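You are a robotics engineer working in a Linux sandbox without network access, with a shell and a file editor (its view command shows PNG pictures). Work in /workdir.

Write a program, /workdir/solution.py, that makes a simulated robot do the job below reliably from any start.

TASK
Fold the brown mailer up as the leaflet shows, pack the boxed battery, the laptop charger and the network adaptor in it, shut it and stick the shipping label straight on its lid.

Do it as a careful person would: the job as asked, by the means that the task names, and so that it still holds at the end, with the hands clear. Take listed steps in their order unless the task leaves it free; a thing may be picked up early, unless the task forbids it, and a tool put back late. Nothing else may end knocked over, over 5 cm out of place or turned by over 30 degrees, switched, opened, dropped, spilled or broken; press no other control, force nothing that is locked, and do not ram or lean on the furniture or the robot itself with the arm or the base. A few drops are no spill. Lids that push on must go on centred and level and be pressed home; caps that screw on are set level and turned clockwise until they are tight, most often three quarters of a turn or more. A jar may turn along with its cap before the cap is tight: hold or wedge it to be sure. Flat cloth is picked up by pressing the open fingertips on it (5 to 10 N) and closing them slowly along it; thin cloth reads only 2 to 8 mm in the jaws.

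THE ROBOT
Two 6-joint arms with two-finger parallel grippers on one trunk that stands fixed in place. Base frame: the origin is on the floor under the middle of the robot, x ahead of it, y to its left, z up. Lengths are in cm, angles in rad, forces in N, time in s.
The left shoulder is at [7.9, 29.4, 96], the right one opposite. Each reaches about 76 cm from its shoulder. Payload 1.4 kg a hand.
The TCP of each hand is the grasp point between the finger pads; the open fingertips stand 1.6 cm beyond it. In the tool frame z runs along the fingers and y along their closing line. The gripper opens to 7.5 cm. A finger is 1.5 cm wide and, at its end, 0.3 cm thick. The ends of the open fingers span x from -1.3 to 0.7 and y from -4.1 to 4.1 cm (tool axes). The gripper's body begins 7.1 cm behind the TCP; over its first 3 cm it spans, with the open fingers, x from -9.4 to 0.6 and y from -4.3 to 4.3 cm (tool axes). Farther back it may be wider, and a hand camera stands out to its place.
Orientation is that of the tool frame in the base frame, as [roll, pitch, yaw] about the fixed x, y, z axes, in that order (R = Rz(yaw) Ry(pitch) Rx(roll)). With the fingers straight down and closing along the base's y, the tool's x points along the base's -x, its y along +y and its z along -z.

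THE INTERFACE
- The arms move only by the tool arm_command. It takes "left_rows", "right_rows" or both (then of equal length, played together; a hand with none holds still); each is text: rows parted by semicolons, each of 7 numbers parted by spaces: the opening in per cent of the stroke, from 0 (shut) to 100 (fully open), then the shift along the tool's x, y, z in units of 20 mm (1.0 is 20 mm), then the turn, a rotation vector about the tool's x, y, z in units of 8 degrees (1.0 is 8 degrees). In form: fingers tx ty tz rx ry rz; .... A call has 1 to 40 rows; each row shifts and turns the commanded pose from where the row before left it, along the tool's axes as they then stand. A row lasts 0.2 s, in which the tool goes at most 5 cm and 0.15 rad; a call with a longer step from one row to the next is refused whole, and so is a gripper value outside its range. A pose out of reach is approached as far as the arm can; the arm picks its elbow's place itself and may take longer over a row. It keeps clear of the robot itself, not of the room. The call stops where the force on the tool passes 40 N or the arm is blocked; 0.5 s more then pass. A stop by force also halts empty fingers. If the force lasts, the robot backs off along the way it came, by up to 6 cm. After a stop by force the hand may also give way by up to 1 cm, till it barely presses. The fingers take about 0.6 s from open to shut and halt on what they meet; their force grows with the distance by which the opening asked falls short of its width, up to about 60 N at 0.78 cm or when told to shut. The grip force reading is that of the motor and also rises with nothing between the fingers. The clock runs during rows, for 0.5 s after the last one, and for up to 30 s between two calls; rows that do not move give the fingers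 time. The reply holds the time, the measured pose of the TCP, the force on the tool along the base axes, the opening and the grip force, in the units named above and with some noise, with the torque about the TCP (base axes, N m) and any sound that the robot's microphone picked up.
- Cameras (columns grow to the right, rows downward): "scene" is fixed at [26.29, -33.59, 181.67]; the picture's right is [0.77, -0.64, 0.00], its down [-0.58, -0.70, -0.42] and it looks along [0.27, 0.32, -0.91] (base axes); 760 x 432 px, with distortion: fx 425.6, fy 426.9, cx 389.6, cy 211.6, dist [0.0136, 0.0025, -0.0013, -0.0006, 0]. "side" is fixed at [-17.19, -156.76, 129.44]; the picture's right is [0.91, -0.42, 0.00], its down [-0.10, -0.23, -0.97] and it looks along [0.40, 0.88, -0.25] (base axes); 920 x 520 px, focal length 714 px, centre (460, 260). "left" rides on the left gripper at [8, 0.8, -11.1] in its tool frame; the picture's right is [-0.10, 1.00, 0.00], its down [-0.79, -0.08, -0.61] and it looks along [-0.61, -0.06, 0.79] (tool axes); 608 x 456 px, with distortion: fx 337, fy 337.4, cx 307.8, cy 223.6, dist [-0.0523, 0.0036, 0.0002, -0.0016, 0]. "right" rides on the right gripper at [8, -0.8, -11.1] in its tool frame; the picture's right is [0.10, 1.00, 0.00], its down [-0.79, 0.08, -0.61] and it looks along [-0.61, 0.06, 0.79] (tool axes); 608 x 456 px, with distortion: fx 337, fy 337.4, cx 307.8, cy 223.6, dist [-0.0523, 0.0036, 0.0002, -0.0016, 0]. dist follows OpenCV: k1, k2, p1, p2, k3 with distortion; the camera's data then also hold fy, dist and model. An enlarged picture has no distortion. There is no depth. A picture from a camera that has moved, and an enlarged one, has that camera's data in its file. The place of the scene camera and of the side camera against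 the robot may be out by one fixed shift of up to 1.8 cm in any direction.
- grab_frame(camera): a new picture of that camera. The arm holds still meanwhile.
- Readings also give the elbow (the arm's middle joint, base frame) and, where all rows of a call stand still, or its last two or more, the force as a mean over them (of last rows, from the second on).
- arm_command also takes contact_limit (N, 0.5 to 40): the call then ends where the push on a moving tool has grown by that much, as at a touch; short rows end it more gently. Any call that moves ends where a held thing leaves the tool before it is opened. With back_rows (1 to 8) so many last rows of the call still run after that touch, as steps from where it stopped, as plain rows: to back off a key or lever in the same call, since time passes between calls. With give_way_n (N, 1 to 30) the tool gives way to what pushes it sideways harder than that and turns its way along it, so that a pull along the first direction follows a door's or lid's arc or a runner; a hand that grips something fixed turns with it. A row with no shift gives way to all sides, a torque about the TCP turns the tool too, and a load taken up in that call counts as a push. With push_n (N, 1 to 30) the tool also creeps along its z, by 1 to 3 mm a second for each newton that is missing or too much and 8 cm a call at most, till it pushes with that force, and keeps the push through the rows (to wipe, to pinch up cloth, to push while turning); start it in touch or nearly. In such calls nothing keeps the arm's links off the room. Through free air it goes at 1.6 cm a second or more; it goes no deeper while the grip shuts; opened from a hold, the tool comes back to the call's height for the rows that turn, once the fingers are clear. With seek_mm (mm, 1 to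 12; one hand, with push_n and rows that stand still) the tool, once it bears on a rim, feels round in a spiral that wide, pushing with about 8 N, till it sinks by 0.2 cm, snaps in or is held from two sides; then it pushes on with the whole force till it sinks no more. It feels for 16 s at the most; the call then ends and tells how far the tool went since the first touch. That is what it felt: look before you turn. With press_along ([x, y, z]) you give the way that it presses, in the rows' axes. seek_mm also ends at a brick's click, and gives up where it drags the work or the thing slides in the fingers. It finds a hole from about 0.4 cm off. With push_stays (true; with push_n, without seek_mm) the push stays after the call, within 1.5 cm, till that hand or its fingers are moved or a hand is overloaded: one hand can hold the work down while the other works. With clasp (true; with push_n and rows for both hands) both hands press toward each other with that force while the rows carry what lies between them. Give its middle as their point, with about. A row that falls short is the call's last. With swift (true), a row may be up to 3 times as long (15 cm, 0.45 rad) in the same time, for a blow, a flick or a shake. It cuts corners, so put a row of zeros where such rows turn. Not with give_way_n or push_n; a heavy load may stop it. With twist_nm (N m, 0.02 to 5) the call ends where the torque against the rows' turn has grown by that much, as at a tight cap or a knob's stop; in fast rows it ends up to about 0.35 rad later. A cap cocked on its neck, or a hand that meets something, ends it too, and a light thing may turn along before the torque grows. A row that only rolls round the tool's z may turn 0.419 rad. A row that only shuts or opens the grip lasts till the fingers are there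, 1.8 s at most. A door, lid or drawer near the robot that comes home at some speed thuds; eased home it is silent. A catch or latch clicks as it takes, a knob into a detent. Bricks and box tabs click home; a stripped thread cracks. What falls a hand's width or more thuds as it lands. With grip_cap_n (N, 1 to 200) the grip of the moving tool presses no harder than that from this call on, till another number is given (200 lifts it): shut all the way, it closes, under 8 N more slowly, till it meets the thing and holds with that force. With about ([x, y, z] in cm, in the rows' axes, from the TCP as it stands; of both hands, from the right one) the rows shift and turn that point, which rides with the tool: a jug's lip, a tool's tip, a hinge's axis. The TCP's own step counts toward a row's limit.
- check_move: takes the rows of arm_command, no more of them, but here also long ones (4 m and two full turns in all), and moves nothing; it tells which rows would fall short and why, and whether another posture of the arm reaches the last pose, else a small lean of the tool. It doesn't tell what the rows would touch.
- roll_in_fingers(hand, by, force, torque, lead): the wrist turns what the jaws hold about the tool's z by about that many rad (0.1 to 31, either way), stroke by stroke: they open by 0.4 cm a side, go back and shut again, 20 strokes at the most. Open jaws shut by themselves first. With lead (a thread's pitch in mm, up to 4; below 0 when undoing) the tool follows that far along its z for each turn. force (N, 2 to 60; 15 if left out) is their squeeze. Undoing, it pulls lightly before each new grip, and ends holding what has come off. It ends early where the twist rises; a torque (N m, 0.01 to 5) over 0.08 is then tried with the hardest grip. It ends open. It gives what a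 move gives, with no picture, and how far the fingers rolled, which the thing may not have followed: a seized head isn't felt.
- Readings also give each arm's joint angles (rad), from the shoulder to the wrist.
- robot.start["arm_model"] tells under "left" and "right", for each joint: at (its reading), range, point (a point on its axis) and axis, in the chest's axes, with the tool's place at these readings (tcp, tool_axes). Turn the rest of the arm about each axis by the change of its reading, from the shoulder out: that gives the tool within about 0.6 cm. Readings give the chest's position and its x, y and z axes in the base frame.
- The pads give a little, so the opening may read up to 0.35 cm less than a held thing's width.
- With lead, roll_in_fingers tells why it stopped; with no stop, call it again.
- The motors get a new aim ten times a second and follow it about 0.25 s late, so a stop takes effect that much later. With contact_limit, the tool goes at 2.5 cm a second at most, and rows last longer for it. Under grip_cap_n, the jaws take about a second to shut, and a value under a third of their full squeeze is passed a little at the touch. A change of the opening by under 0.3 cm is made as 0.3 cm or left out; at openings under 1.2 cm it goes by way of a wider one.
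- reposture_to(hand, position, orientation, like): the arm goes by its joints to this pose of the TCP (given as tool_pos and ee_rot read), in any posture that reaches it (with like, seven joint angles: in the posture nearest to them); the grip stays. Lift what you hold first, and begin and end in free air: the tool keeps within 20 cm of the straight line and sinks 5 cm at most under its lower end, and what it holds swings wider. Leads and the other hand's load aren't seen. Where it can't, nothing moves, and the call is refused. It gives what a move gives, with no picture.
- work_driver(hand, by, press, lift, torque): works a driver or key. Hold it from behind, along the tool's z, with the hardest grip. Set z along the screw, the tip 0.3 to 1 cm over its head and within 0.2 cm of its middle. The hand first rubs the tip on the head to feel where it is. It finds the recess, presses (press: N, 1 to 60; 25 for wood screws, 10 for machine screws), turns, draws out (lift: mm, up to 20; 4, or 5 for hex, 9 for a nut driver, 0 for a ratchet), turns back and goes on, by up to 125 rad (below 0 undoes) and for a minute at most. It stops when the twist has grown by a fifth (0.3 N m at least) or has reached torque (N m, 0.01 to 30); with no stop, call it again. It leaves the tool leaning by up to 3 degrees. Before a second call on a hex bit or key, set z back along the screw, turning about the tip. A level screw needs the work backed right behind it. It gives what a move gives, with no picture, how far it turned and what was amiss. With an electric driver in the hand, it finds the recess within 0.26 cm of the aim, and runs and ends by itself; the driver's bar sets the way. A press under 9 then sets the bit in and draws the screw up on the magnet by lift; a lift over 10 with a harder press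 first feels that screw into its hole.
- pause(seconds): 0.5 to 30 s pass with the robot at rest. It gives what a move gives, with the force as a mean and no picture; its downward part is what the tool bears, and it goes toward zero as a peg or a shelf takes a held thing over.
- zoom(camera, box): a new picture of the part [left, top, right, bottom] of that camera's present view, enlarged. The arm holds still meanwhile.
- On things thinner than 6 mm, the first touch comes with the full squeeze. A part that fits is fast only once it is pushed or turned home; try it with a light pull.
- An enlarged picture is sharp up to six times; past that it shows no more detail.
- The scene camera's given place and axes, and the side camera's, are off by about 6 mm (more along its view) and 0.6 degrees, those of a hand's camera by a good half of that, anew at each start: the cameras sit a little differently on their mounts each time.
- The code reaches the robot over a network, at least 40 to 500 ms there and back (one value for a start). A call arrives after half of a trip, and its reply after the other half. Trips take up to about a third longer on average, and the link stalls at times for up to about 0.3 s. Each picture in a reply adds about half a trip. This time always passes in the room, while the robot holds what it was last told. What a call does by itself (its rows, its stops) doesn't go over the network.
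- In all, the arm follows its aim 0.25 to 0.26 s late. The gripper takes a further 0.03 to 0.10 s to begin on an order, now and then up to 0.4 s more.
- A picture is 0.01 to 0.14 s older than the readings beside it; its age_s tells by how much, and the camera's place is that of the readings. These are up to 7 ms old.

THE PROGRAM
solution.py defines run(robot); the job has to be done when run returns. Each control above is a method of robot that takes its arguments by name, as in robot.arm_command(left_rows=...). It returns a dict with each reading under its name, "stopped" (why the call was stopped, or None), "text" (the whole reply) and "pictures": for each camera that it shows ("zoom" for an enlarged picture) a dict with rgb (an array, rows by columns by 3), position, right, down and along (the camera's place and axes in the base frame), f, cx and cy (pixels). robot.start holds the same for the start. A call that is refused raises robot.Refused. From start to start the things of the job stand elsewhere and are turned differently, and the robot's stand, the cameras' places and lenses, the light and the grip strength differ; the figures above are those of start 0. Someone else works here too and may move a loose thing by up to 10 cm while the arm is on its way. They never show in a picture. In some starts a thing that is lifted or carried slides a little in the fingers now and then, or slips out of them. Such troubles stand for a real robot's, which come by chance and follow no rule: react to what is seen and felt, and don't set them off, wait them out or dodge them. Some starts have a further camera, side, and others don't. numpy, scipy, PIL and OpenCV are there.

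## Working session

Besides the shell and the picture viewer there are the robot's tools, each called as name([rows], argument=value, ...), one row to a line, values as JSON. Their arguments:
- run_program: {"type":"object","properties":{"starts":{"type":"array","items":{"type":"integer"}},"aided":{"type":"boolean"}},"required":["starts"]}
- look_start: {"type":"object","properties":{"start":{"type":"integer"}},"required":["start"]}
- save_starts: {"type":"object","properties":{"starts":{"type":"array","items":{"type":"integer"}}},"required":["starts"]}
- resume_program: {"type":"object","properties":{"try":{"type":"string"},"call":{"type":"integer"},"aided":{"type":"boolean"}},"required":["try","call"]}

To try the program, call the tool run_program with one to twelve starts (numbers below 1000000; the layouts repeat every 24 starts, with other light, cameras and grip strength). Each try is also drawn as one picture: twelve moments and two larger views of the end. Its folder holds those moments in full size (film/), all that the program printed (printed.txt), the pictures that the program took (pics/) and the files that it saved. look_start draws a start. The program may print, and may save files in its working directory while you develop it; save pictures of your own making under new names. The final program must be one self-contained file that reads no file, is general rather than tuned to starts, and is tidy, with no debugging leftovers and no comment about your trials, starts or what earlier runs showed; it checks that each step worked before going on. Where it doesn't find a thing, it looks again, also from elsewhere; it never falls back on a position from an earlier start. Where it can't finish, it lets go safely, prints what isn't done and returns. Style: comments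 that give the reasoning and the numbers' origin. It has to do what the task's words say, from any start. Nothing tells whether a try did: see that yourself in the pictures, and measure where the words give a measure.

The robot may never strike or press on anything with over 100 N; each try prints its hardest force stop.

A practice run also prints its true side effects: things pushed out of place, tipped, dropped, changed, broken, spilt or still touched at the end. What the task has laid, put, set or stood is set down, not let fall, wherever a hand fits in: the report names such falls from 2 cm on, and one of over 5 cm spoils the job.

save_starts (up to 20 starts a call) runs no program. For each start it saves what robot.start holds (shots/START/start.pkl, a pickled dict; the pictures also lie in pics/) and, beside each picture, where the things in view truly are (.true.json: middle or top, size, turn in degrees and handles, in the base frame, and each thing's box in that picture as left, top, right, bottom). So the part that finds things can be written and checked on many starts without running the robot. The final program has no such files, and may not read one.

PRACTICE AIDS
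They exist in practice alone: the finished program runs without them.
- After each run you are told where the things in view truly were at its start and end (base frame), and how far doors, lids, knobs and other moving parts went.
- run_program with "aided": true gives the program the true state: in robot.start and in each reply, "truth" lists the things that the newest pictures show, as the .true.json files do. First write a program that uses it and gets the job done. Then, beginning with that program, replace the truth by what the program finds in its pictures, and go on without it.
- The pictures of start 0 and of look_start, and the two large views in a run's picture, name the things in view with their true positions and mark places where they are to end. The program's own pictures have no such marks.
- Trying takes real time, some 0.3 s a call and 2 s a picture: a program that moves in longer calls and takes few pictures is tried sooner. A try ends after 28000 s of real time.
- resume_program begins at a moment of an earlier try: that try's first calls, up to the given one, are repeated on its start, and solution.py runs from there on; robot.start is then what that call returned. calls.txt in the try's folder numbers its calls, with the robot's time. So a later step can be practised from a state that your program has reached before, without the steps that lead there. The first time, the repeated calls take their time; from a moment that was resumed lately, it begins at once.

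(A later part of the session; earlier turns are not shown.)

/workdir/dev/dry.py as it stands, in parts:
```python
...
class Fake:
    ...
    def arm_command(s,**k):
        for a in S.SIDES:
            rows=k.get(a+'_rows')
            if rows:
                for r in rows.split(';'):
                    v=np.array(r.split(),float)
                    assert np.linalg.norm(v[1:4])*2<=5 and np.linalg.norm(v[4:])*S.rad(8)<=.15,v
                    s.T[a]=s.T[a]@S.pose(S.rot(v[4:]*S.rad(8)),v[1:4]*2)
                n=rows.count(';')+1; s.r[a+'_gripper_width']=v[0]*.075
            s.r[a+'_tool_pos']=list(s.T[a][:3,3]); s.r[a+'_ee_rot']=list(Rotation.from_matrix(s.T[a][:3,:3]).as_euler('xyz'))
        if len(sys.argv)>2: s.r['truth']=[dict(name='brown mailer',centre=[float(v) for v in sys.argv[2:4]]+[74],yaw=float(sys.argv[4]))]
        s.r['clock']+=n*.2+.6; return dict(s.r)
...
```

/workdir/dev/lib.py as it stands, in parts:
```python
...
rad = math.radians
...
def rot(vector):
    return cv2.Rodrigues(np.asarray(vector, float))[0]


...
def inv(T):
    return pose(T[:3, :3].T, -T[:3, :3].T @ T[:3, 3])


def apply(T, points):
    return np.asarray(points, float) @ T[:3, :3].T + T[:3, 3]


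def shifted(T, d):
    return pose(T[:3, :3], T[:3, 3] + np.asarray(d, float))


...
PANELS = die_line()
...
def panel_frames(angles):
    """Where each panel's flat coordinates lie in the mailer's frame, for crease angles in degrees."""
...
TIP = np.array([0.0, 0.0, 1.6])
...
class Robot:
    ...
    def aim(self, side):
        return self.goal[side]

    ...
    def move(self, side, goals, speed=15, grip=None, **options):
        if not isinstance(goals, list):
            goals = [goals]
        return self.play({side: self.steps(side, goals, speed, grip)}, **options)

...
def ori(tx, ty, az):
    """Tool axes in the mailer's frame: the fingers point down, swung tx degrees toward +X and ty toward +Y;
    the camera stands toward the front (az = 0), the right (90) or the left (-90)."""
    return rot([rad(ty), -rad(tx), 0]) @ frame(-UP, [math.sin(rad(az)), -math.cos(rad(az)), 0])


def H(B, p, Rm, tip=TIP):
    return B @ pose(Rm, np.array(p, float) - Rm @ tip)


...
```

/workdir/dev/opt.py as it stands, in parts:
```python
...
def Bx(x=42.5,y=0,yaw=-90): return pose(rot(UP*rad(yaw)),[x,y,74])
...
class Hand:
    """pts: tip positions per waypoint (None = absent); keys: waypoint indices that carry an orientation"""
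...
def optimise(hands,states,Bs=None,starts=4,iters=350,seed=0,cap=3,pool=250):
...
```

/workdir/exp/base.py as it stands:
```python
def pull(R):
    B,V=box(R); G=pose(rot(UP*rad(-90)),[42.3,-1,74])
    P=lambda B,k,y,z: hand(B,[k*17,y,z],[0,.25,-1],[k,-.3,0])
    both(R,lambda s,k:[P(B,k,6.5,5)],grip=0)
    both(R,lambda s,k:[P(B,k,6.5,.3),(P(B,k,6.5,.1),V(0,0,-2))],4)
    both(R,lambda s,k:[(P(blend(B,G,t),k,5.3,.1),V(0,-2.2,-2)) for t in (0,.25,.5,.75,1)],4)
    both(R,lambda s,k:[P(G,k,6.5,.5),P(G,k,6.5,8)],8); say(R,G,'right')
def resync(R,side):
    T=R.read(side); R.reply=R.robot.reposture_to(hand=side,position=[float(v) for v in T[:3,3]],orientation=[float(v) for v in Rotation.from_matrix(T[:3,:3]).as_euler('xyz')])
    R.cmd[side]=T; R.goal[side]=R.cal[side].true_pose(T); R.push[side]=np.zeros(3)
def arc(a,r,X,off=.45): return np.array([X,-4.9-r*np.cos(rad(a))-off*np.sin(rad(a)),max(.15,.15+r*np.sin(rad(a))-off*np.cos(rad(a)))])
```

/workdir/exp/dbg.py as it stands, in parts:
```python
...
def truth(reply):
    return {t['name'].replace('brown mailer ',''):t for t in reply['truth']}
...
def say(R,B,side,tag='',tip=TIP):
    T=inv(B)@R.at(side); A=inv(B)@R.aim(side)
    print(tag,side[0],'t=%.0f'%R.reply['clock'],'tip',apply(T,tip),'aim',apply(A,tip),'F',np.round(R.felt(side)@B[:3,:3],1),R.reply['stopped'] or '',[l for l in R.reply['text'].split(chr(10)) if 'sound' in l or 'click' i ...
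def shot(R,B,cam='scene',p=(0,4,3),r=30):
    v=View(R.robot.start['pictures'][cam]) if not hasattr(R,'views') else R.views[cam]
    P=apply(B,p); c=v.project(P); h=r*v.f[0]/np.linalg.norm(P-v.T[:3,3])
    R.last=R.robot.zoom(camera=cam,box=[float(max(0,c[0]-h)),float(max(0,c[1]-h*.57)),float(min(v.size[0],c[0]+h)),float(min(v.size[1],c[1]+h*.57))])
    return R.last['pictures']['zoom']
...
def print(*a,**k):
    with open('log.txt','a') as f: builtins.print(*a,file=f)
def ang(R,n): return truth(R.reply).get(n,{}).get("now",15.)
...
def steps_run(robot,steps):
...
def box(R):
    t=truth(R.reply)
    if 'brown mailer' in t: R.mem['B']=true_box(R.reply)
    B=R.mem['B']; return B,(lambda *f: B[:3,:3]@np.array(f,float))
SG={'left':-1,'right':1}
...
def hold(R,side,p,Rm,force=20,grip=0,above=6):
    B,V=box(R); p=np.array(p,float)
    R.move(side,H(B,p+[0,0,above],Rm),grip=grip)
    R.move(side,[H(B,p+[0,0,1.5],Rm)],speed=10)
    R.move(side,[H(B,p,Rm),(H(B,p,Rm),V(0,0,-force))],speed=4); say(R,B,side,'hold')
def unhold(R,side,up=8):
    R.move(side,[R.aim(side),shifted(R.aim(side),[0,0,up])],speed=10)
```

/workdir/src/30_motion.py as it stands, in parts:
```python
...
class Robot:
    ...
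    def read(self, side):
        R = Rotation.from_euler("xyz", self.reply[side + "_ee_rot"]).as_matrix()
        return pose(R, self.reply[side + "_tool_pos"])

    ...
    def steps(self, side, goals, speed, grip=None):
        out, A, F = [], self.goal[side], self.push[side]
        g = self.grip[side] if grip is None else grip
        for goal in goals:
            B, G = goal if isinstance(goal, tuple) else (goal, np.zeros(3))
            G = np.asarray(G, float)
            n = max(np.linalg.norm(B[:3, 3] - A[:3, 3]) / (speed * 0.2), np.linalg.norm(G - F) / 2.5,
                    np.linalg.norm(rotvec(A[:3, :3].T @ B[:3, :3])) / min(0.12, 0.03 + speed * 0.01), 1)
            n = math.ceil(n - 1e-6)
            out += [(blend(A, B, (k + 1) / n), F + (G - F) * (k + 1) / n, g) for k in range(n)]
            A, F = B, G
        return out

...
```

```bash
cd /workdir; cat >> exp/base.py <<'EOF'
def keyed(keys):
    ks=sorted(keys); v=np.array([keys[k] for k in ks],float)
    return lambda a: ori(*[np.interp(a,ks,v[:,i]) for i in range(3)])
class Push:
    def __init__(s,R,side,B,crease,panel,point,keys,moment,rest=None,tip=TIP,floor=.25):
        s.__dict__.update(locals()); s.ori=keyed(keys); s.rest=rest or {}
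        _,p,ax,_=PANELS[crease]; s.r=abs(np.cross([*ax,0],np.array(point)-[*p,0])[2])
    def geo(s,a):
        F=panel_frames({**s.rest,s.crease:a})[s.panel]; p=apply(F,s.point); p[2]=max(p[2],s.floor); return p,F[:3,2]
    def at(s,a,k=1.,out=0):
        p,n=s.geo(a); return (H(s.B,p-n*out,s.ori(a),s.tip),s.B[:3,:3]@n*k*s.moment/s.r)
    def now(s,a0):
        t=apply(inv(s.B)@s.R.at(s.side),s.tip); A=np.arange(a0-60,a0+30,.5)
        return A[np.argmin([abs((t-s.geo(a)[0])@s.geo(a)[1]) for a in A])]
    def go(s,a0,a1,k0=1,k1=1,speed=8,**o):
        n=max(1,int(abs(a1-a0)/6)); s.R.move(s.side,[s.at(a0+(a1-a0)*i/n,k0+(k1-k0)*i/n) for i in range(n+1)],speed=speed,**o)
    def apex(s,a,k=1):
        for i in range(3):
            e=a-s.now(a); say(s.R,s.B,s.side,'apex %.0f e %.1f k %.2f'%(a,e,k),s.tip)
            if e<2: break
            k+=min(rad(e)*s.r*2.2*s.r/s.moment,1.); s.R.move(s.side,[s.at(a,k)])
        return k
def crack(R):
    B,V=box(R)
    op=40; Rm=ori(0,8,-90); tip=np.array([0.,-op*.0375*np.sign(Rm[1,1]),1.6]); X=-4
    P=lambda y,z: H(B,[X,y,z],Rm,tip)
    E=lambda a,r=17.02: P(4.9-r*np.cos(rad(a)),r*np.sin(rad(a))+.05)
    R.move('left',P(-13,8),grip=op)
    hold(R,'right',[2,8,.3],ori(-35,10,10),20)
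    push=6
    for attempt in range(3):
        R.move('left',[P(-13,2)])
        R.move('left',[P(-13,.05),(P(-13,.05),V(0,0,-2.5)),(E(0),V(0,push+1,-2.5))],speed=3); say(R,B,'left','',tip)
        F=lambda a: (lambda c,s: V(0,push*c+2*s,2*c-push*s))(np.cos(rad(a)),np.sin(rad(a)))
        R.move('left',[(E(a),F(a)) for a in range(3,46,3)],speed=8); say(R,B,'left',45,tip)
        ok=np.linalg.norm(apply(R.at('left'),tip)-apply(E(45),tip))<1.5
        R.move('left',[E(45),E(25,19),P(-14.5,4)],speed=8); say(R,B,'left','off',tip)
        if ok: break
EOF
cat > exp/e.py <<'EOF'
def front(R):
    B,V=box(R); X=-5; Rm=ori(16,35,-90)
    R.move('left',[H(B,[X,-13.8,3],Rm),H(B,[X,-13.8,.5],Rm)],grip=0,speed=8)
    R.move('left',[H(B,[X,-10.6,.5],Rm)],speed=4); say(R,B,'left','in')
    unhold(R,'right',4); say(R,B,'left','free')
    hold(R,'right',[1,0,.3],ori(-11,3,17),20,above=5); B,V=box(R); say(R,B,'left','held')
    P=Push(R,'left',B,'front','front',(X,-4.9-5.6,-.5),{0:(16,35,-90),90:(22,40,-90)},26)
    P.go(5,30,.5,1.2,speed=5); say(R,B,'left',30)
    P.go(30,60,1.2,1,speed=5); say(R,B,'left',60)
    P.go(60,90); k=P.apex(90)
    P.go(90,35,k,0); say(R,B,'left','back')
    unhold(R,'right',3); hold(R,'right',[2,3.8,.3],ori(-21,3,0),20,above=3)
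def over(R):
    B,V=box(R); X=-5
    P=Push(R,'left',B,'front','front',(X,-4.9-6,-.5),{0:(16,35,-90),90:(22,40,-90)},24); a0=35
    for A in (125,140,150,160):
        P.go(a0,a0+55,0,1); P.go(a0+55,A); k=P.apex(A); a0=A-70
        P.go(A,a0,k,0,15); say(R,B,'left','back')
        if ang(R,'front wall')>86: break
    R.move('left',[H(B,[X,-10,11],P.ori(90))]); say(R,B,'left','end')
def back(R):
    B,V=box(R)
    unhold(R,'right',3); hold(R,'right',[7,0.5,.3],ori(-35,8,80),20,above=3); B,V=box(R)
    P=Push(R,'left',B,'back','flap',(-7,25,-.6),{0:(35,30,40),60:(35,25,45),100:(39,17,57)},24,floor=.5)
    R.move('left',[H(B,[-14,-5,14],ori(30,30,-30)),H(B,[-12,22,8],P.ori(0)),H(B,[-11,25,.6],P.ori(0))]); say(R,B,'left')
    R.move('left',[P.at(0,0)],speed=4); say(R,B,'left','in')
    P.go(0,30,0,1,10); say(R,B,'left',30)
    P.go(30,70,1,1,12); say(R,B,'left',70)
    P.go(70,35,1,0,15); say(R,B,'left',35)
    R.move('right',[R.aim('right'),shifted(R.aim('right'),V(3,0,4))]); say(R,B,'left','free')
    B,V=box(R); hold(R,'right',[17,0,.3],ori(-40,0,90),25,100,above=3); B,V=box(R); P.B=B; a0=35
    for A in (120,140,150):
        P.go(a0,a0+55,0,1,15); P.go(a0+55,A,speed=15); k=P.apex(A); a0=A-75
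        P.go(A,a0,k,0,20); say(R,B,'left','back')
        if ang(R,'back wall')>85: break
    R.move('left',[shifted(R.aim('left'),V(-10,0,0))]); say(R,B,'left','end')
    shot(R,B,'scene',(0,0,3),25)
def run(robot): steps_run(robot,[pull,crack,front,over,back])
EOF
dev/b 26:pull 2>&1 | tail -30
```

```text
resume 026_start4 call 4
== crack
== front
!! trunk left 0.3
!! trunk left 1.0
== over
== back
 sim 149 cpu 1
```

resume_program(try="026_start4", call=4, aided=true)

```text
start 4: the program ran to its end; ended at 152 s after 67 calls; force stops 0; side effects: sp box right side is still touched; picture: runs/029_start4/film.png
truly, at the start (base frame, cm): brown mailer middle [45.3, 2.2, 74.1], turned -81.0 degrees; boxed battery middle [56.8, 41.1, 74.8], turned -91.0 degrees; brown mailer inside top [45.7, 2.2, 74.3], turned -81.0 degrees; laptop charger middle [33.1, 35.3, 75.1], turned 85.0 degrees; network adaptor middle [58.2, -16.3, 74.8], turned 33.0 degrees; shipping label middle [58.4, -30.0, 81.5], turned -102.0 degrees; brown mailer left front ear middle [35.1, 12.9, 74.1], turned to -0.0 degrees (shut 90.0, open 0.0); brown mailer left inner wall middle [42.0, 23.8, 74.1], turned to 0.0 degrees (shut 90.0, open 0.0); brown mailer left wall top middle [42.6, 19.9, 74.1], turned to 0.0 degrees (shut 90.0, open 0.0); brown mailer left outer wall middle [43.2, 16.0, 74.1], turned to -0.0 degrees (shut 90.0, open 0.0); brown mailer left back ear middle [51.7, 15.4, 74.1], turned to 0.0 degrees (shut 90.0, open 0.0); brown mailer front wall middle [36.8, 0.9, 74.1], turned to -0.0 degrees (shut 90.0, open 0.0); brown mailer left lid wing middle [60.1, 16.4, 74.1], turned to 0.0 degrees (shut 90.0, open 0.0); brown mailer back wall middle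 [53.7, 3.4, 74.1], turned to -0.0 degrees (shut 90.0, open 0.0); brown mailer right inner wall middle [48.5, -19.5, 74.1], turned to 0.0 degrees (shut 90.0, open 0.0); brown mailer right front ear middle [38.8, -11.1, 74.1], turned to -0.0 degrees (shut 90.0, open 0.0)
truly, at the end (base frame, cm): brown mailer middle [42.0, 1.1, 74.2], turned -91.0 degrees; boxed battery middle [56.8, 41.1, 74.8], turned -91.0 degrees; brown mailer inside top [42.4, 1.0, 74.3], turned -91.0 degrees; laptop charger middle [33.1, 35.3, 75.1], turned 85.0 degrees; network adaptor middle [58.2, -16.3, 74.8], turned 33.0 degrees; shipping label middle [58.4, -30.0, 81.5], turned -102.0 degrees; brown mailer right wall top middle [41.7, -16.9, 74.2], turned to 1.1 degrees (shut 90.0, open 0.0); brown mailer right inner wall middle [41.7, -20.8, 74.2], turned to 0.1 degrees (shut 90.0, open 0.0); brown mailer right outer wall middle [41.8, -12.9, 74.1], turned to -0.1 degrees (shut 90.0, open 0.0); brown mailer right front ear middle [35.8, -10.7, 77.6], turned to -31.0 degrees (shut 90.0, open 0.0); brown mailer right back ear middle [50.0, -11.2, 75.4], turned to 0.3 degrees (shut 90.0, open 0.0); brown mailer right lid wing middle [57.8, -11.0, 78.5], turned to 0.1 degrees (shut 90.0, open 0.0); brown mailer left lid wing middle [58.2, 12.7, 78.5], turned to -0.0 degrees (shut 90.0, open 0.0); brown mailer front wall middle [37.1, 1.1, 77.8], turned to 89.9 degrees (shut 90.0, open 0.0); brown mailer back wall middle [50.3, 0.9, 75.5], turned to 21.4 degrees (shut 90.0, open 0.0); brown mailer left back ear middle [50.3, 13.1, 75.4], turned to -0.0 degrees (shut 90.0, open 0.0)
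truly, parts that move: brown mailer left front ear turns from 90 (shut) to 0 (open) degrees: -0 at the start, -67.1 to -0 on the way, -31.9 at the end; brown mailer left inner wall turns from 90 (shut) to 0 (open) degrees: 0 at the start, 0 to 0 on the way, 0 at the end; brown mailer left wall top turns from 90 (shut) to 0 (open) degrees: 0 at the start, -0.1 to 0.1 on the way, -0.1 at the end; brown mailer left outer wall turns from 90 (shut) to 0 (open) degrees: -0 at the start, -0 to 2.5 on the way, 0.3 at the end; brown mailer left back ear turns from 90 (shut) to 0 (open) degrees: 0 at the start, 0 to 0 on the way, -0 at the end; brown mailer front wall turns from 90 (shut) to 0 (open) degrees: -0 at the start, -0.3 to 158.1 on the way, 89.9 at the end; brown mailer left lid wing turns from 90 (shut) to 0 (open) degrees: 0 at the start, 0 to 0 on the way, -0 at the end; brown mailer back wall turns from 90 (shut) to 0 (open) degrees: -0 at the start, -0 to 64.8 on the way, 21.4 at the end
```

```bash
cd /workdir; cat $(dev/last)/log.txt | grep -v trunk
```

```text
== crack
hold r t=20 tip [ 2.39  7.74 -0.05] aim [2.  8.  0.3] F [ -0.6   0.  -19.7]   | [42.1, 1.4, 74.2] -89.0 0 | 
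 l t=24 tip [ -3.7  -11.99  -0.04] aim [ -4.   -12.12   0.05] F [-0.1  6.3 -1.9]   | [42.1, 1.4, 74.2] -89.0 0 | 
45 l t=27 tip [-3.81 -7.04 11.97] aim [-4.   -7.13 12.08] F [-0.4  5.4 -2.1]   | [43.4, 1.5, 77.4] -89.0 41 | bw=41 fw=8 low=2 row=3
off l t=30 tip [ -3.82 -14.57   4.2 ] aim [ -4.  -14.5   4. ] F [-0.4  0.6 -1.3]   | [42.2, 1.4, 75.0] -89.0 10 | bw=10 row=2
== front
in l t=34 tip [ -5.13 -11.29   0.28] aim [ -5.  -10.6   0.5] F [ 0.6  3.3 -3.6]   | [42.2, 1.4, 74.9] -89.0 9 | bw=9 low=2 row=2
free l t=36 tip [ -5.14 -11.3    0.29] aim [ -5.  -10.6   0.5] F [ 0.6  3.5 -3.8]   | [42.2, 1.4, 75.0] -89.0 10 | bw=10 low=1 row=1
hold r t=42 tip [ 1.27 -0.09  0.02] aim [ 1.  -0.   0.3] F [  0.1  -0.2 -19.2]   | [42.1, 1.4, 74.1] -89.0 0 | bw=10 fw=18 row=1
held l t=42 tip [ -5.14 -11.19   0.29] aim [ -5.  -10.5   0.5] F [ 0.6  3.4 -3.7]   | [42.1, 1.4, 74.1] -89.0 0 | bw=10 fw=18 row=1
30 l t=43 tip [-5.   -9.69  2.83] aim [ -5.   -10.     2.52] F [0.5 2.8 3.6]   | [42.1, 1.4, 74.1] -89.0 0 | bw=10 fw=40 row=1
60 l t=45 tip [-5.   -7.77  4.85] aim [-5.   -8.13  4.75] F [-0.4  1.3  4.5]   | [42.1, 1.4, 74.1] -89.0 0 | bw=10 fw=62 row=1
apex 90 e 3.5 k 1.00 l t=47 tip [-5.05 -5.71  5.55] aim [-5.   -5.4   5.75] F [ 0.4  5.9 -1. ]   | [42.1, 1.4, 74.1] -89.0 0 | bw=10 fw=84 row=1
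apex 90 e -1.0 k 1.16 l t=48 tip [-5.08 -5.32  5.7 ] aim [-5.   -5.4   5.75] F [-0.1  4.5  0.9]   | [42.1, 1.4, 74.1] -89.0 0 | bw=10 fw=88 row=1
back l t=50 tip [-4.91 -9.62  2.99] aim [-5.   -9.77  2.95] F [-0.5 -1.3  1.3]   | [42.1, 1.4, 74.1] -89.0 0 | bw=10 fw=44
hold r t=58 tip [ 2.39  3.57 -0.1 ] aim [2.  3.8 0.3] F [ -0.2  -0.1 -19.3]   | [42.1, 1.4, 74.1] -89.0 0 | bw=12 fw=44 row=1
== over
apex 125 e 1.0 k 1.00 l t=62 tip [-5.11 -2.02  5.3 ] aim [-5.   -1.87  5.35] F [ 0.5  4.4 -3.5]   | [42.1, 1.4, 74.1] -89.0 0 | bw=12 fw=123 row=1
back l t=66 tip [-4.7  -8.59  5.04] aim [-5.   -8.75  4.78] F [-0.3  0.1 -0.5]   | [42.1, 1.4, 74.1] -89.0 0 | bw=12 fw=62 row=1
apex 140 e 2.5 k 1.00 l t=70 tip [-5.23 -0.78  4.59] aim [-5.   -0.63  4.39] F [ 1.6  6.  -7.1]   | [42.1, 1.4, 74.1] -89.0 0 | bw=12 fw=136 lfe=-3 rfe=-3
apex 140 e 1.5 k 1.14 l t=71 tip [-5.24 -0.7   4.52] aim [-5.   -0.63  4.39] F [ 1.2  5.1 -6.2]   | [42.1, 1.4, 74.1] -89.0 0 | bw=12 fw=137 lfe=-4 rfe=-4
back l t=74 tip [-4.95 -7.34  5.62] aim [-5.   -7.42  5.62] F [-0.5 -1.   1.1]   | [42.1, 1.4, 74.1] -89.0 0 | bw=12 fw=74 lfe=-1 rfe=-1
apex 150 e 6.0 k 1.00 l t=78 tip [-5.33 -0.35  4.07] aim [-5.    0.05  3.58] F [  3.    9.9 -12.6]   | [42.1, 1.4, 74.1] -89.0 0 | bw=12 fw=142 lfe=-14 rfe=-14
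apex 150 e 5.0 k 1.35 l t=79 tip [-5.32 -0.27  3.97] aim [-5.    0.05  3.58] F [  2.5   9.1 -12.1]   | [42.1, 1.4, 74.1] -89.0 0 | bw=12 fw=144 lfe=-19 rfe=-19
apex 150 e 3.5 k 1.63 l t=80 tip [-5.34 -0.18  3.86] aim [-5.    0.05  3.58] F [  2.1   8.1 -11.4]   | [42.1, 1.4, 74.1] -89.0 0 | bw=12 fw=145 lfe=-22 rfe=-22
back l t=84 tip [-5.01 -6.43  5.85] aim [-5.   -6.43  5.97] F [-0.5 -1.3  1.5]   | [42.1, 1.4, 74.1] -89.0 0 | bw=12 fw=83 lfe=-9 rfe=-9
apex 160 e 9.0 k 1.00 l t=88 tip [-5.24  0.02  3.47] aim [-5.    0.57  2.67] F [  3.8  12.7 -16.8]   | [42.1, 1.4, 74.1] -89.0 0 | bw=12 fw=148 lfe=-31 rfe=-31
apex 160 e 6.0 k 1.52 l t=89 tip [-5.27  0.17  3.2 ] aim [-5.    0.57  2.67] F [  2.9  10.2 -15.1]   | [42.1, 1.4, 74.1] -89.0 0 | bw=12 fw=152 lfe=-46 rfe=-46
apex 160 e 2.5 k 1.86 l t=90 tip [-5.33  0.34  2.89] aim [-5.    0.57  2.67] F [  1.8   6.6 -12. ]   | [42.1, 1.4, 74.1] -89.0 0 | bw=12 fw=156 lfe=-59 rfe=-59
back l t=94 tip [-5.01 -5.3   5.97] aim [-5.   -5.4   6.15] F [-0.8 -2.5  2.9]   | [42.1, 1.4, 74.1] -89.0 0 | bw=12 fw=91 lfe=-32 rfe=-32
end l t=95 tip [-4.77 -9.93 11.03] aim [ -5. -10.  11.] F [-0.7 -1.   1.2]   | [42.1, 1.4, 74.1] -89.0 0 | bw=12 fw=91 lfe=-32 rfe=-32
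== back
hold r t=105 tip [7.44 0.18 0.1 ] aim [7.  0.5 0.3] F [ -1.    0.3 -20.6]   | [42.1, 1.4, 74.1] -89.0 0 | bw=12 fw=90 lfe=-32 rfe=-31
 l t=110 tip [-10.98  24.8    0.97] aim [-11.   25.    0.6] F [ 0.4  0.3 -0.9]   | [42.1, 1.4, 74.1] -89.0 0 | bw=12 fw=90 rfe=-31
in l t=112 tip [-7.44 25.12  0.62] aim [-7.  25.   0.5] F [ 0.9  0.5 -0.7]   | [42.1, 1.4, 74.1] -89.0 0 | bw=12 fw=90 rfe=-31
30 l t=115 tip [-7.83 22.34  8.66] aim [-7.   22.61  9.68] F [1.2 0.1 1.6]   | [42.2, 1.4, 74.1] -89.0 0 | bw=30 fw=90 l=5 rfe=-31
70 l t=117 tip [-8.21 12.36 17.16] aim [-7.   12.34 18.83] F [ 1.5 -1.1  2.5]   | [42.2, 1.4, 74.2] -89.0 0 | bw=65 fw=90 l=8 rfe=-31
35 l t=118 tip [-8.32 21.91 10.85] aim [-7.   21.71 11.19] F [ 2.8  0.9 -0.4]   | [42.2, 1.4, 74.1] -89.0 0 | bw=34 fw=90 l=3 rfe=-31 tf=1
free l t=121 tip [-7.85 21.78 10.92] aim [-7.   21.71 11.19] F [ 2.   0.8 -0.2]   | [42.0, 1.1, 74.2] -90.0 0 | bw=34 fw=90 l=2 rfe=-31 tf=1
hold r t=126 tip [17.35 -0.46  0.08] aim [17.  -0.   0.3] F [ -0.6   0.2 -25.1]   | [42.0, 1.0, 74.2] -91.0 0 | l=2 rfe=-31 rwt=1 tf=1
apex 120 e -3.0 k 1.00 l t=131 tip [-7.08 -5.42 17.23] aim [-7.   -4.63 17.86] F [-0.   0.3 -0. ]   | [42.0, 1.1, 74.2] -91.0 0 | bw=21 fw=90 lfe=-32 rfe=-31 rwt=1
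back l t=134 tip [-6.91 19.32 14.07] aim [-7.   19.54 13.94] F [ 0.1  0.3 -0.3]   | [42.0, 1.1, 74.2] -91.0 0 | rfe=-31 rwt=1 tf=1
apex 140 e -2.5 k 1.00 l t=139 tip [ -7.27 -10.64  12.9 ] aim [ -7.   -10.11  13.53] F [ 0.4  0.2 -0.4]   | [42.0, 1.1, 74.2] -91.0 0 | bw=21 fw=90 lfe=-32 rfe=-31 rwt=1
back l t=142 tip [-6.79 13.72 18.43] aim [-7.   13.94 18.11] F [ 0.3  0.6 -0.6]   | [42.0, 1.1, 74.2] -91.0 0 | fw=90 rfe=-31 rwt=1 tf=1
apex 150 e -1.5 k 1.00 l t=147 tip [ -7.34 -12.7   10.36] aim [ -7.   -12.21  10.72] F [ 3.1  1.  -2.9]   | [42.0, 1.1, 74.2] -91.0 0 | fw=90 lfe=-32 rfe=-31 rwt=1
back l t=150 tip [-6.85 10.52 19.65] aim [-7.   10.68 19.41] F [ 0.3  0.6 -0.5]   | [42.0, 1.1, 74.2] -91.0 0 | bw=21 fw=90 rfe=-31 rwt=1
end l t=151 tip [-17.02  10.7   19.55] aim [-17.    10.68  19.41] F [ 0.2 -0.2 -0.1]   | [42.0, 1.1, 74.2] -91.0 0 | bw=21 fw=90 rfe=-31 rwt=1
```

```bash
cd /workdir; cat > /tmp/o1.py <<'EOF'
from opt import *
def on(name,p,ang): return apply(panel_frames(ang)[name],p)
def dotpen(st,lo,hi):
    N=[-panel_frames(s)['flap'][:3,2] for s in st]
    return lambda Rm,i: min(Rm[:,2]@N[i]-lo[i],hi[i]-Rm[:,2]@N[i])*10+3
A=(12,35,60,90,120,146)
st=[{'front':84 if a<140 else 75,'back':a} for a in A]
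tip=np.array([-.8,0,-1.2])
for Y in (24.5,):
  optimise([Hand('left',[on('flap',(-8.7,Y,-1.),s) for s in st],(0,2,5),tip=tip,zone=3.5,skip=('flap',),pen=dotpen(st,[-.1]*6,[.75,.6,.45,.4,.3,.2]),lo=(10,-30,-200),hi=(85,60,100))],st,[Bx(42.5),Bx(40)],starts=5,iters=600,pool=400)
EOF
dev/py /tmp/o1.py
```

```text
2.1  l [[34, 25, -82], [69, 26, -92], [36, 40, -97]] l:pen@0=2.4 l:lid@0=2.4 l:left wing@0=2.4 l:room@0=2.6
1.9  l [[40, 24, -81], [67, 15, -81], [67, 15, -78]] l:pen@5=2.1 l:trunk@5=2.1 l:left wing@0=2.2 l:table@0=2.3
1.7  l [[41, 16, -125], [51, 16, -122], [54, 25, -119]] l:left wing@0=1.8 l:pen@5=1.8 l:room@5=1.9 l:trunk@5=1.9
1.5  l [[47, 15, -126], [53, 16, -123], [59, 19, -121]] l:pen@5=1.7 l:left wing@0=1.7 l:trunk@5=1.7 l:room@0=1.9
0.9  l [[26, 24, 83], [48, 7, 89], [46, 27, 63]] l:left wing@0=1.3 l:pen@1=1.3 l:room@0=1.3 l:trunk@5=1.3
```

```bash
cd /workdir; sed -i 's/tip=np.array(\[-.8,0,-1.2\])/tip=np.array([0.3,0,-1.2])/; s/lo=(10,-30,-200),hi=(85,60,100)/lo=(30,-30,-25),hi=(85,60,45)/' /tmp/o1.py; dev/py /tmp/o1.py
```

```text
2.1  l [[36, 36, 16], [69, 20, 1], [71, 15, -19]] l:trunk@5=2.3 l:left wing@0=2.3 l:pen@1=2.5 l:left back ear@0=2.5
2.0  l [[39, 34, 14], [67, 19, 13], [68, 15, 12]] l:left wing@5=2.2 l:pen@5=2.2 l:trunk@5=2.2 l:room@0=2.4
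2.0  l [[45, 34, 17], [54, 21, 19], [47, 32, 27]] l:pen@5=2.2 l:trunk@5=2.2 l:left wing@0=2.2 l:left back ear@0=2.4
1.9  l [[47, 34, 18], [62, 30, 23], [50, 30, 25]] l:pen@5=2.1 l:trunk@5=2.1 l:left wing@0=2.1 l:room@0=2.3
1.9  l [[45, 34, 17], [66, 33, 19], [47, 32, 27]] l:pen@5=2.1 l:left wing@0=2.2 l:trunk@5=2.2 l:left back ear@0=2.4
```

```bash
cd /workdir; cat >> dev/opt.py <<'EOF'
def on(name,p,ang): return apply(panel_frames(ang)[name],p)
EOF
cat > /tmp/o1.py <<'EOF'
from opt import *
A=(-15,20,55,90,120,150)
W={'front':86,'back':86}
Bs=[Bx(42.5),Bx(40)]
print('holder'); optimise([Hand('left',np.array([-2,0,.3]),lo=(-10,-20,-160),hi=(45,30,70))],[[W,{'front':100,'back':95}]],Bs,starts=3)
for name,p,other in (('right front ear',(13.2,-6.8,-.55),{}),('right back ear',(13.2,6.8,-.55),{'right front ear':90}),('right back ear',(13.2,6.8,-.55),{}),('right front ear',(13.2,-6.8,-.55),{'right back ear':90})):
  print(name,other); st=[{**W,**other,name:a} for a in A]
  optimise([Hand('right',[on(name,p,s) for s in st],(0,3,5),zone=2,lo=(-70,-40,-80),hi=(0,45,170))],st,Bs,starts=3,iters=700,pool=400)
EOF
dev/py /tmp/o1.py
```

```text
holder
-1.4  l [[16, 16, -90]] l:front@0=-0.9 l:flap@0=-0.8 l:lid@0=2.1 l:left front ear@0=2.1
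-1.4  l [[18, 15, -92]] l:front@0=-0.9 l:flap@0=-0.9 l:lid@0=2.0 l:left front ear@0=2.1
-1.4  l [[14, 16, -91]] l:front@0=-0.9 l:flap@0=-0.8 l:lid@0=2.1 l:left front ear@0=2.3
right front ear {}
0.8  r [[-62, 15, -10], [-57, 16, -9], [-60, 15, -10]] r:right back ear@5=1.1 r:right front ear@5=1.1 r:right wing@4=1.2 r:front@5=1.6
0.8  r [[-63, 15, -10], [-57, 16, -10], [-61, 15, -11]] r:right front ear@5=1.1 r:right back ear@5=1.1 r:right wing@4=1.2 r:front@5=1.6
0.7  r [[-58, 17, -20], [-51, 19, -20], [-60, 16, -23]] r:right back ear@5=1.1 r:right front ear@0=1.1 r:right inner@5=1.2 r:right top@5=1.4
right back ear {'right front ear': 90}
0.8  r [[-55, 36, -33], [-57, 35, -32], [-50, 35, -36]] r:right back ear@1=1.2 r:right inner@0=1.2 r:right wing@5=1.3 r:right front ear@5=1.3
0.8  r [[-55, 37, -30], [-54, 36, -30], [-52, 36, -31]] r:right inner@0=1.2 r:right back ear@0=1.2 r:right wing@5=1.2 r:right front ear@5=1.4
0.8  r [[-59, 31, -22], [-51, 28, -24], [-59, 29, -25]] r:right back ear@0=1.2 r:right inner@0=1.2 r:right wing@5=1.2 r:back@5=1.5
right back ear {}
0.8  r [[-56, 35, -31], [-56, 35, -32], [-49, 38, -33]] r:right back ear@0=1.2 r:right inner@0=1.2 r:right wing@5=1.3 r:table@0=1.5
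0.8  r [[-58, 32, -25], [-52, 30, -28], [-57, 30, -29]] r:right inner@0=1.2 r:right back ear@0=1.2 r:right wing@5=1.3 r:table@0=1.5
0.8  r [[-53, 39, -34], [-56, 38, -30], [-52, 38, -30]] r:right back ear@1=1.2 r:right inner@3=1.2 r:right wing@5=1.3 r:right top@3=1.3
right front ear {'right back ear': 90}
0.9  r [[-62, 15, -16], [-54, 16, -16], [-59, 14, -15]] r:right front ear@0=1.3 r:right inner@0=1.3 r:right wing@5=1.3 r:table@0=1.6
0.9  r [[-67, 11, -4], [-63, 14, -7], [-63, 14, -8]] r:right front ear@0=1.3 r:table@0=1.3 r:right inner@0=1.3 r:right wing@5=1.3
0.9  r [[-60, 16, -19], [-53, 16, -19], [-56, 13, -19]] r:right front ear@0=1.2 r:right inner@0=1.3 r:right wing@5=1.3 r:table@0=1.6
```

```bash
cd /workdir; cat > /tmp/o1.py <<'EOF'
from opt import *
W={'front':87,'back':87,'right front ear':90,'right back ear':90,'left front ear':90,'left back ear':90}
Bs=[Bx(42.5),Bx(40)]
S=[(8,0),(45,5),(90,10),(90,50),(90,90),(90,125),(90,155),(90,180)]
st=[{**W,'right outer':o,'right top':t/2,'right inner':t/2} for o,t in S]
for Y in (-1,-2):
  pts=[on('right inner',(23.3,Y,-.5),s) for s in st]
  for i,(x,z) in {5:(5.2,4.2),6:(7.7,3.2),7:(9.45,3.0)}.items(): pts[i]=np.array([x,Y,z])
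  op=[0,0,0,80,80,75,42,14]
  tips=[(lambda Rm,o=o: np.array([0,-o*.0375*np.sign(Rm[0,1]),1.6])) for o in op]
  sk=[('right inner',),(),(),(),(),('right inner','right outer','right top'),('right inner','right outer','right top'),('right inner','right outer','right top','right front ear','right back ear')]
  class Hh(Hand):
    def R(s,x,i):
        x=x.reshape(-1,3).copy(); x[-1,0]=0; x[-1,2]=0; x[-2,2]=0; x[-2,0]=np.clip(x[-2,0],-20,-10); return ori(*[np.interp(i,s.keys,x[:,k]) for k in range(3)])
  class Hp(Hand):
    def R(s,x,i): return rot([rad(3),0,0])@ori(x[0],0,-90)
  optimise([Hh('right',pts,(0,2,4,7),op=op,tip=tips,skip=sk,lo=(-55,-10,-40),hi=(-10,45,40)),Hp('left',np.array([-6,-5.1,4.5]),op=4,skip=('front',),lo=(0,0,-90),hi=(40,0,-90))],st,Bs,starts=2,iters=700,pool=200)
EOF
dev/py /tmp/o1.py
```

```text
1.1  r [[-55, 32, -11], [-55, 32, -11], [-55, 31, -11], [-55, 27, -10]] l [[21, 0, -90]] r:front@7=1.4 r:right inner@1=1.4 r:lid@7=1.4 r:right wing@7=1.4
1.1  r [[-55, 35, -9], [-55, 34, -8], [-55, 31, -7], [-55, 27, -6]] l [[22, 0, -90]] r:table@0=1.4 r:front@7=1.4 r:lid@7=1.4 r:right wing@7=1.4
0.9  r [[-55, 22, -13], [-55, 23, -13], [-55, 23, -14], [-55, 20, -13]] l [[21, 0, -90]] r:front@7=1.2 r:flap@7=1.2 r:right inner@1=1.2 r:right wing@5=1.3
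0.9  r [[-55, 32, -19], [-55, 32, -19], [-55, 24, -18], [-55, 20, -17]] l [[24, 0, -90]] r:front@7=1.2 r:flap@7=1.2 r:right inner@1=1.3 r:lid@7=1.3
```

```bash
cd /workdir; python3 - <<'EOF'
s=open('exp/e.py').read()
i=s.index('def over')
open('exp/base.py','a').write(s[:i])
s=open('src/30_motion.py').read()
s=s.replace('''            B, G = goal if isinstance(goal, tuple) else (goal, np.zeros(3))
''','''            B, G, *rest = goal if isinstance(goal, tuple) else (goal, np.zeros(3))
            h = rest[0] if rest else g
''').replace("np.linalg.norm(G - F) / 2.5,","np.linalg.norm(G - F) / 2.5, abs(h - g) / 12,").replace("F + (G - F) * (k + 1) / n, g) for k in range(n)]\n            A, F = B, G","F + (G - F) * (k + 1) / n, g + (h - g) * (k + 1) / n) for k in range(n)]\n            A, F, g = B, G, h")
open('src/30_motion.py','w').write(s)
EOF
cat > exp/e.py <<'EOF'
def over(R):
    B,V=box(R); X=-5
    P=Push(R,'left',B,'front','front',(X,-4.9-6,-.5),{0:(16,35,-90),90:(22,40,-90)},24)
    P.go(35,90,0,1); P.go(90,135,1,1.3); P.go(135,148,1.3,3); say(R,B,'left','apex')
    P.go(148,75,2,0,15); say(R,B,'left','back')
    R.move('left',[H(B,[X,-10,11],P.ori(90))]); say(R,B,'left','end')
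def back(R):
    B,V=box(R)
    unhold(R,'right',3); hold(R,'right',[7,0.5,.3],ori(-35,8,80),20,above=3); B,V=box(R)
    P=Push(R,'left',B,'back','flap',(-8.7,24.5,-.9),{12:(42,34,15),60:(62,22,15),146:(62,20,15)},28,tip=np.array([.3,0,-1.2]))
    T=P.at(9,0)[0]
    R.move('left',[H(B,[-16,-5,14],ori(30,30,0)),shifted(T,V(-6,-2,7)),shifted(T,V(-5,0,0))]); say(R,B,'left')
    R.move('left',[T],speed=4); say(R,B,'left','in',P.tip)
    P.go(9,30,0,1,10); say(R,B,'left',30,P.tip)
    P.go(30,70,1,1,12); say(R,B,'left',70,P.tip)
    P.go(70,35,1,0,15); say(R,B,'left',35,P.tip)
    R.move('right',[R.aim('right'),shifted(R.aim('right'),V(3,0,4))]); say(R,B,'left','free',P.tip)
    B,V=box(R); hold(R,'right',[17,0,.3],ori(-40,0,90),25,100,above=3); B,V=box(R); P.B=B; a0=35
    for A in (120,140,150):
        P.go(a0,a0+55,0,1,15); P.go(a0+55,A,speed=15); say(R,B,'left',A,P.tip); a0=A-80
        P.go(A,a0,1,0,20); say(R,B,'left','back',P.tip)
        if ang(R,'back wall')>82: break
    R.move('left',[shifted(R.aim('left'),V(-10,0,0))]); unhold(R,'right',6); say(R,B,'left','end')
    shot(R,B,'scene',(0,0,3),25)
def M(k,p): return np.array(p,float)*(k,1,1)
def O(k,tx,ty,az): return ori(k*tx,ty,k*az)
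def walls(R):
    for n,m in (('front','front wall'),('back','back wall')):
        if m in truth(R.reply): R.mem[n]=ang(R,m)
    return {n:R.mem[n] for n in ('front','back')}
def pinch(R,side,force=15):
    k=SG[side]; B,V=box(R); a=walls(R)['front']
    Rm=rot([rad(90-a),0,0])@O(k,-20,0,90); p=apply(panel_frames({'front':a})['front'],(k*6,-4.9-4.2,0))
    T=H(B,p,Rm)
    R.move(side,[H(B,M(k,[22,-5,14]),O(k,-30,15,45)),shifted(T,V(k*1,-.5,6)),T],grip=55)
    R.move(side,[T]*4,grip=0); R.mem['pinch']=T; R.move(side,[(T,V(0,0,-force))]); say(R,B,side,'pinch %.2f'%R.reply[side+'_gripper_width'])
def unpinch(R,side):
    k=SG[side]; B,V=box(R); T=R.aim(side)
    R.move(side,[T]); R.move(side,[T]*3,grip=45); R.move(side,[shifted(T,V(k,-.5,6)),H(B,M(k,[22,-5,14]),O(k,-30,15,45))])
def ears(R,side):
    k=SG[side]
    for which,y,key in (('front',-1,(-58,15,-10)),('back',1,(-55,35,-30))):
        B,V=box(R); name='%s %s ear'%(side,which); key=(k*key[0],key[1],k*key[2])
        P=Push(R,side,B,name,name,(k*13.1,y*6.8,-.6),{0:key},9,rest=walls(R))
        T=P.at(-25,0)[0]
        R.move(side,[shifted(T,V(k*6,0,6)),shifted(T,V(k*3,0,1)),T],grip=0)
        P.go(-25,20,0,1,6); say(R,B,side,20); P.go(20,90,speed=6); say(R,B,side,90); P.go(90,148,speed=6); say(R,B,side,148)
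        P.go(148,70,1,0,10); R.move(side,[shifted(R.aim(side),V(k*6,0,3))]); say(R,B,side,'off')
def ears1(R):
    R.move('left',[H(box(R)[0],[-25,0,16],ori(30,15,-30))],grip=0)
    pinch(R,'right'); ears(R,'left'); shot(R,box(R)[0],'scene',(0,0,3),20)
def ears2(R):
    unpinch(R,'right'); pinch(R,'left'); ears(R,'right'); shot(R,box(R)[0],'scene',(0,0,3),20)
def run(robot): steps_run(robot,[pull,crack,front,over,back,ears1,ears2])
EOF
sed -i 's/^def ang(R,n): .*/def ang(R,n): return truth(R.reply).get(n,{}).get("now",np.nan)/' exp/dbg.py
sed -i "s/s.r\['truth'\]=\[dict(name='brown mailer',centre=\[float(v) for v in sys.argv\[2:4\]\]+\[74\],yaw=float(sys.argv\[4\]))\]/&+[dict(name='brown mailer '+n,now=85) for n in ('front wall','back wall')]/" dev/dry.py
dev/b 29:front 2>&1 | tail -30
```

```text
resume 029_start4 call 27
== over
== back
== ears1
== ears2
 sim 137 cpu 1
```

resume_program(try="029_start4", call=27, aided=true)

```text
start 4: the program crashed; ended at 116 s after 25 calls; force stops 0; side effects: sp box right dust is still touched; picture: runs/030_start4/film.png
truly, at the start (base frame, cm): brown mailer middle [45.3, 2.2, 74.1], turned -81.0 degrees; boxed battery middle [56.8, 41.1, 74.8], turned -91.0 degrees; brown mailer inside top [45.7, 2.2, 74.3], turned -81.0 degrees; laptop charger middle [33.1, 35.3, 75.1], turned 85.0 degrees; network adaptor middle [58.2, -16.3, 74.8], turned 33.0 degrees; shipping label middle [58.4, -30.0, 81.5], turned -102.0 degrees; brown mailer left front ear middle [35.1, 12.9, 74.1], turned to -0.0 degrees (shut 90.0, open 0.0); brown mailer left inner wall middle [42.0, 23.8, 74.1], turned to 0.0 degrees (shut 90.0, open 0.0); brown mailer left wall top middle [42.6, 19.9, 74.1], turned to 0.0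 degrees (shut 90.0, open 0.0); brown mailer left outer wall middle [43.2, 16.0, 74.1], turned to -0.0 degrees (shut 90.0, open 0.0); brown mailer left back ear middle [51.7, 15.4, 74.1], turned to 0.0 degrees (shut 90.0, open 0.0); brown mailer front wall middle [36.8, 0.9, 74.1], turned to -0.0 degrees (shut 90.0, open 0.0); brown mailer left lid wing middle [60.1, 16.4, 74.1], turned to 0.0 degrees (shut 90.0, open 0.0); brown mailer back wall middle [53.7, 3.4, 74.1], turned to -0.0 degrees (shut 90.0, open 0.0); brown mailer right inner wall middle [48.5, -19.5, 74.1], turned to 0.0 degrees (shut 90.0, open 0.0); brown mailer right front ear middle [38.8, -11.1, 74.1], turned to -0.0 degrees (shut 90.0, open 0.0)
truly, at the end (base frame, cm): brown mailer middle [37.7, 1.7, 74.1], turned -105.0 degrees; boxed battery middle [56.8, 41.1, 74.8], turned -91.0 degrees; brown mailer inside top [38.1, 1.5, 74.3], turned -105.0 degrees; laptop charger middle [33.1, 35.3, 75.1], turned 85.0 degrees; network adaptor middle [58.2, -16.3, 74.8], turned 33.0 degrees; shipping label middle [58.4, -30.0, 81.5], turned -102.0 degrees; brown mailer right lid wing middle [45.3, -12.7, 84.4], turned to 0.1 degrees (shut 90.0, open 0.0); brown mailer right back ear middle [41.1, -11.9, 77.1], turned to -1.4 degrees (shut 90.0, open 0.0); brown mailer right wall top middle [33.0, -15.7, 74.2], turned to 0.3 degrees (shut 90.0, open 0.0); brown mailer right outer wall middle [34.0, -11.9, 74.1], turned to -0.0 degrees (shut 90.0, open 0.0); brown mailer right inner wall middle [32.0, -19.4, 74.2], turned to -0.1 degrees (shut 90.0, open 0.0); brown mailer right front ear middle [28.8, -8.5, 77.5], turned to -5.6 degrees (shut 90.0, open 0.0); brown mailer lid middle [48.5, -1.3, 84.5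], turned to 1.3 degrees (shut 90.0, open 0.0); brown mailer back wall middle [44.3, -0.2, 77.3], turned to 58.5 degrees (shut 90.0, open 0.0); brown mailer left inner wall middle [43.5, 22.7, 74.2], turned to 0.0 degrees (shut 90.0, open 0.0); brown mailer left wall top middle [42.5, 19.0, 74.2], turned to 0.1 degrees (shut 90.0, open 0.0)
truly, parts that move: brown mailer left front ear turns from 90 (shut) to 0 (open) degrees: -0 at the start, -17.5 to -0 on the way, -5.6 at the end; brown mailer left inner wall turns from 90 (shut) to 0 (open) degrees: 0 at the start, 0 to 0 on the way, 0 at the end; brown mailer left wall top turns from 90 (shut) to 0 (open) degrees: 0 at the start, 0 to 0.1 on the way, 0.1 at the end; brown mailer left outer wall turns from 90 (shut) to 0 (open) degrees: -0 at the start, -0 to 2.5 on the way, 0 at the end; brown mailer left back ear turns from 90 (shut) to 0 (open) degrees: 0 at the start, 0 to 0 on the way, 0 at the end; brown mailer front wall turns from 90 (shut) to 0 (open) degrees: -0 at the start, -0.3 to 143.5 on the way, 76.7 at the end; brown mailer left lid wing turns from 90 (shut) to 0 (open) degrees: 0 at the start, 0 to 0 on the way, -0 at the end; brown mailer back wall turns from 90 (shut) to 0 (open) degrees: -0 at the start, -0 to 90 on the way, 58.5 at the end
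Traceback (most recent call last):
  File "solution.py", line 678, in run
    def run(robot): steps_run(robot,[pull,crack,front,over,back,ears1,ears2])
                    ~~~~~~~~~^^^^^^^^^^^^^^^^^^^^^^^^^^^^^^^^^^^^^^^^^^^^^^^^
  File "solution.py", line 535, in steps_run
    print('==',f.__name__); r=f(R)
                              ~^^^
  File "solution.py", line 675, in ears1
    pinch(R,'right'); ears(R,'left'); shot(R,box(R)[0],'scene',(0,0,3),20)
    ~~~~~^^^^^^^^^^^
  File "solution.py", line 656, in pinch
    k=SG[side]; B,V=box(R); a=walls(R)['front']
                              ~~~~~^^^
  File "solution.py", line 654, in walls
    return {n:R.mem[n] for n in ('front','back')}
              ~~~~~^^^
KeyError: 'front'
```

```bash
cd /workdir; cat $(dev/last)/log.txt | grep -v trunk | cut -c1-220
```

```text
== over
apex l t=64 tip [-5.3  -0.37  3.86] aim [-5.   -0.08  3.75] F [  1.6  10.2 -14.7]   | [42.1, 1.4, 74.1] -89.0 0 | bw=12 fw=144 lfe=-18 rfe=-18
back l t=68 tip [-4.77 -6.84  5.77] aim [-5.   -6.94  5.82] F [-0.7 -1.5  2. ]   | [42.1, 1.4, 74.1] -89.0 0 | bw=12 fw=77 lfe=-6 rfe=-6
end l t=69 tip [-4.9  -9.95 10.91] aim [ -5. -10.  11.] F [-0.4 -1.2  1.4]   | [42.1, 1.4, 74.1] -89.0 0 | bw=12 fw=77 lfe=-6 rfe=-6
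== back
hold r t=78 tip [ 7.4  -0.08 -0.02] aim [7.  0.5 0.3] F [ -0.6   0.2 -20.2]   | [42.1, 1.4, 74.1] -89.0 0 | bw=13 fw=77 lfe=-6 rfe=-6
 l t=84 tip [-11.91  26.17   1.11] aim [-12.06  26.08   0.78] F [ 0.3  0.5 -0.4]   | [42.1, 1.4, 74.1] -89.0 0 | bw=13 fw=77 rfe=-6
in l t=86 tip [-8.66 24.43  2.66] aim [-8.7  24.4   2.33] F [ 0.5  0.6 -0.6]   | [42.1, 1.4, 74.1] -89.0 0 | bw=13 fw=77 rfe=-6
30 l t=88 tip [-8.8  22.13  8.67] aim [-8.7  22.32  9.17] F [ 0.  -0.6  1.8]   | [42.1, 1.4, 74.1] -89.0 0 | bw=28 fw=77 l=4 rfe=-6
70 l t=91 tip [-9.02 12.53 17.51] aim [-8.7  12.45 18.26] F [ 0.5 -1.4  1.5]   | [42.1, 1.4, 74.1] -89.0 0 | bw=61 fw=77 l=9 rfe=-6
35 l t=92 tip [-9.12 21.77 11.04] aim [-8.7  21.47 10.65] F [ 1.2  0.3 -0.6]   | [42.1, 1.4, 74.1] -89.0 0 | bw=32 fw=77 l=3 rfe=-6
free l t=95 tip [-8.95 21.74 11.09] aim [-8.7  21.47 10.65] F [ 0.9  0.2 -0.5]   | [42.1, 1.3, 74.2] -90.0 0 | bw=32 fw=77 l=2 rfe=-6
hold r t=100 tip [17.36 -0.45  0.07] aim [17.  -0.   0.3] F [ -0.6   0.1 -25.1]   | [42.0, 1.2, 74.2] -90.0 0 | l=2 rfe=-6
120 l t=105 tip [-8.88 -4.08 17.29] aim [-8.7  -4.12 17.57] F [ 1.  -0.9 -0.4]   | [42.0, 1.2, 74.4] -90.0 2 | lfe=-6 l=8 rbe=-1 rfe=-6 rlw=-20 row=2 rwt=1 tf=1
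back l t=108 tip [-8.72 20.41 12.22] aim [-8.7  20.49 12.06] F [ 0.1  0.  -0.4]   | [42.0, 1.2, 74.2] -90.0 0 | bw=90 l=3 rbe=-1 rfe=-6 rlw=8 rwt=1
end l t=113 tip [-16.59  21.97  11.05] aim [-16.64  21.86  10.72] F [ 0.  -0.2 -0.2]   | [37.8, 1.7, 74.1] -105.0 0 | bw=59 l=1 rbe=-1 rfe=-6
== ears1
```

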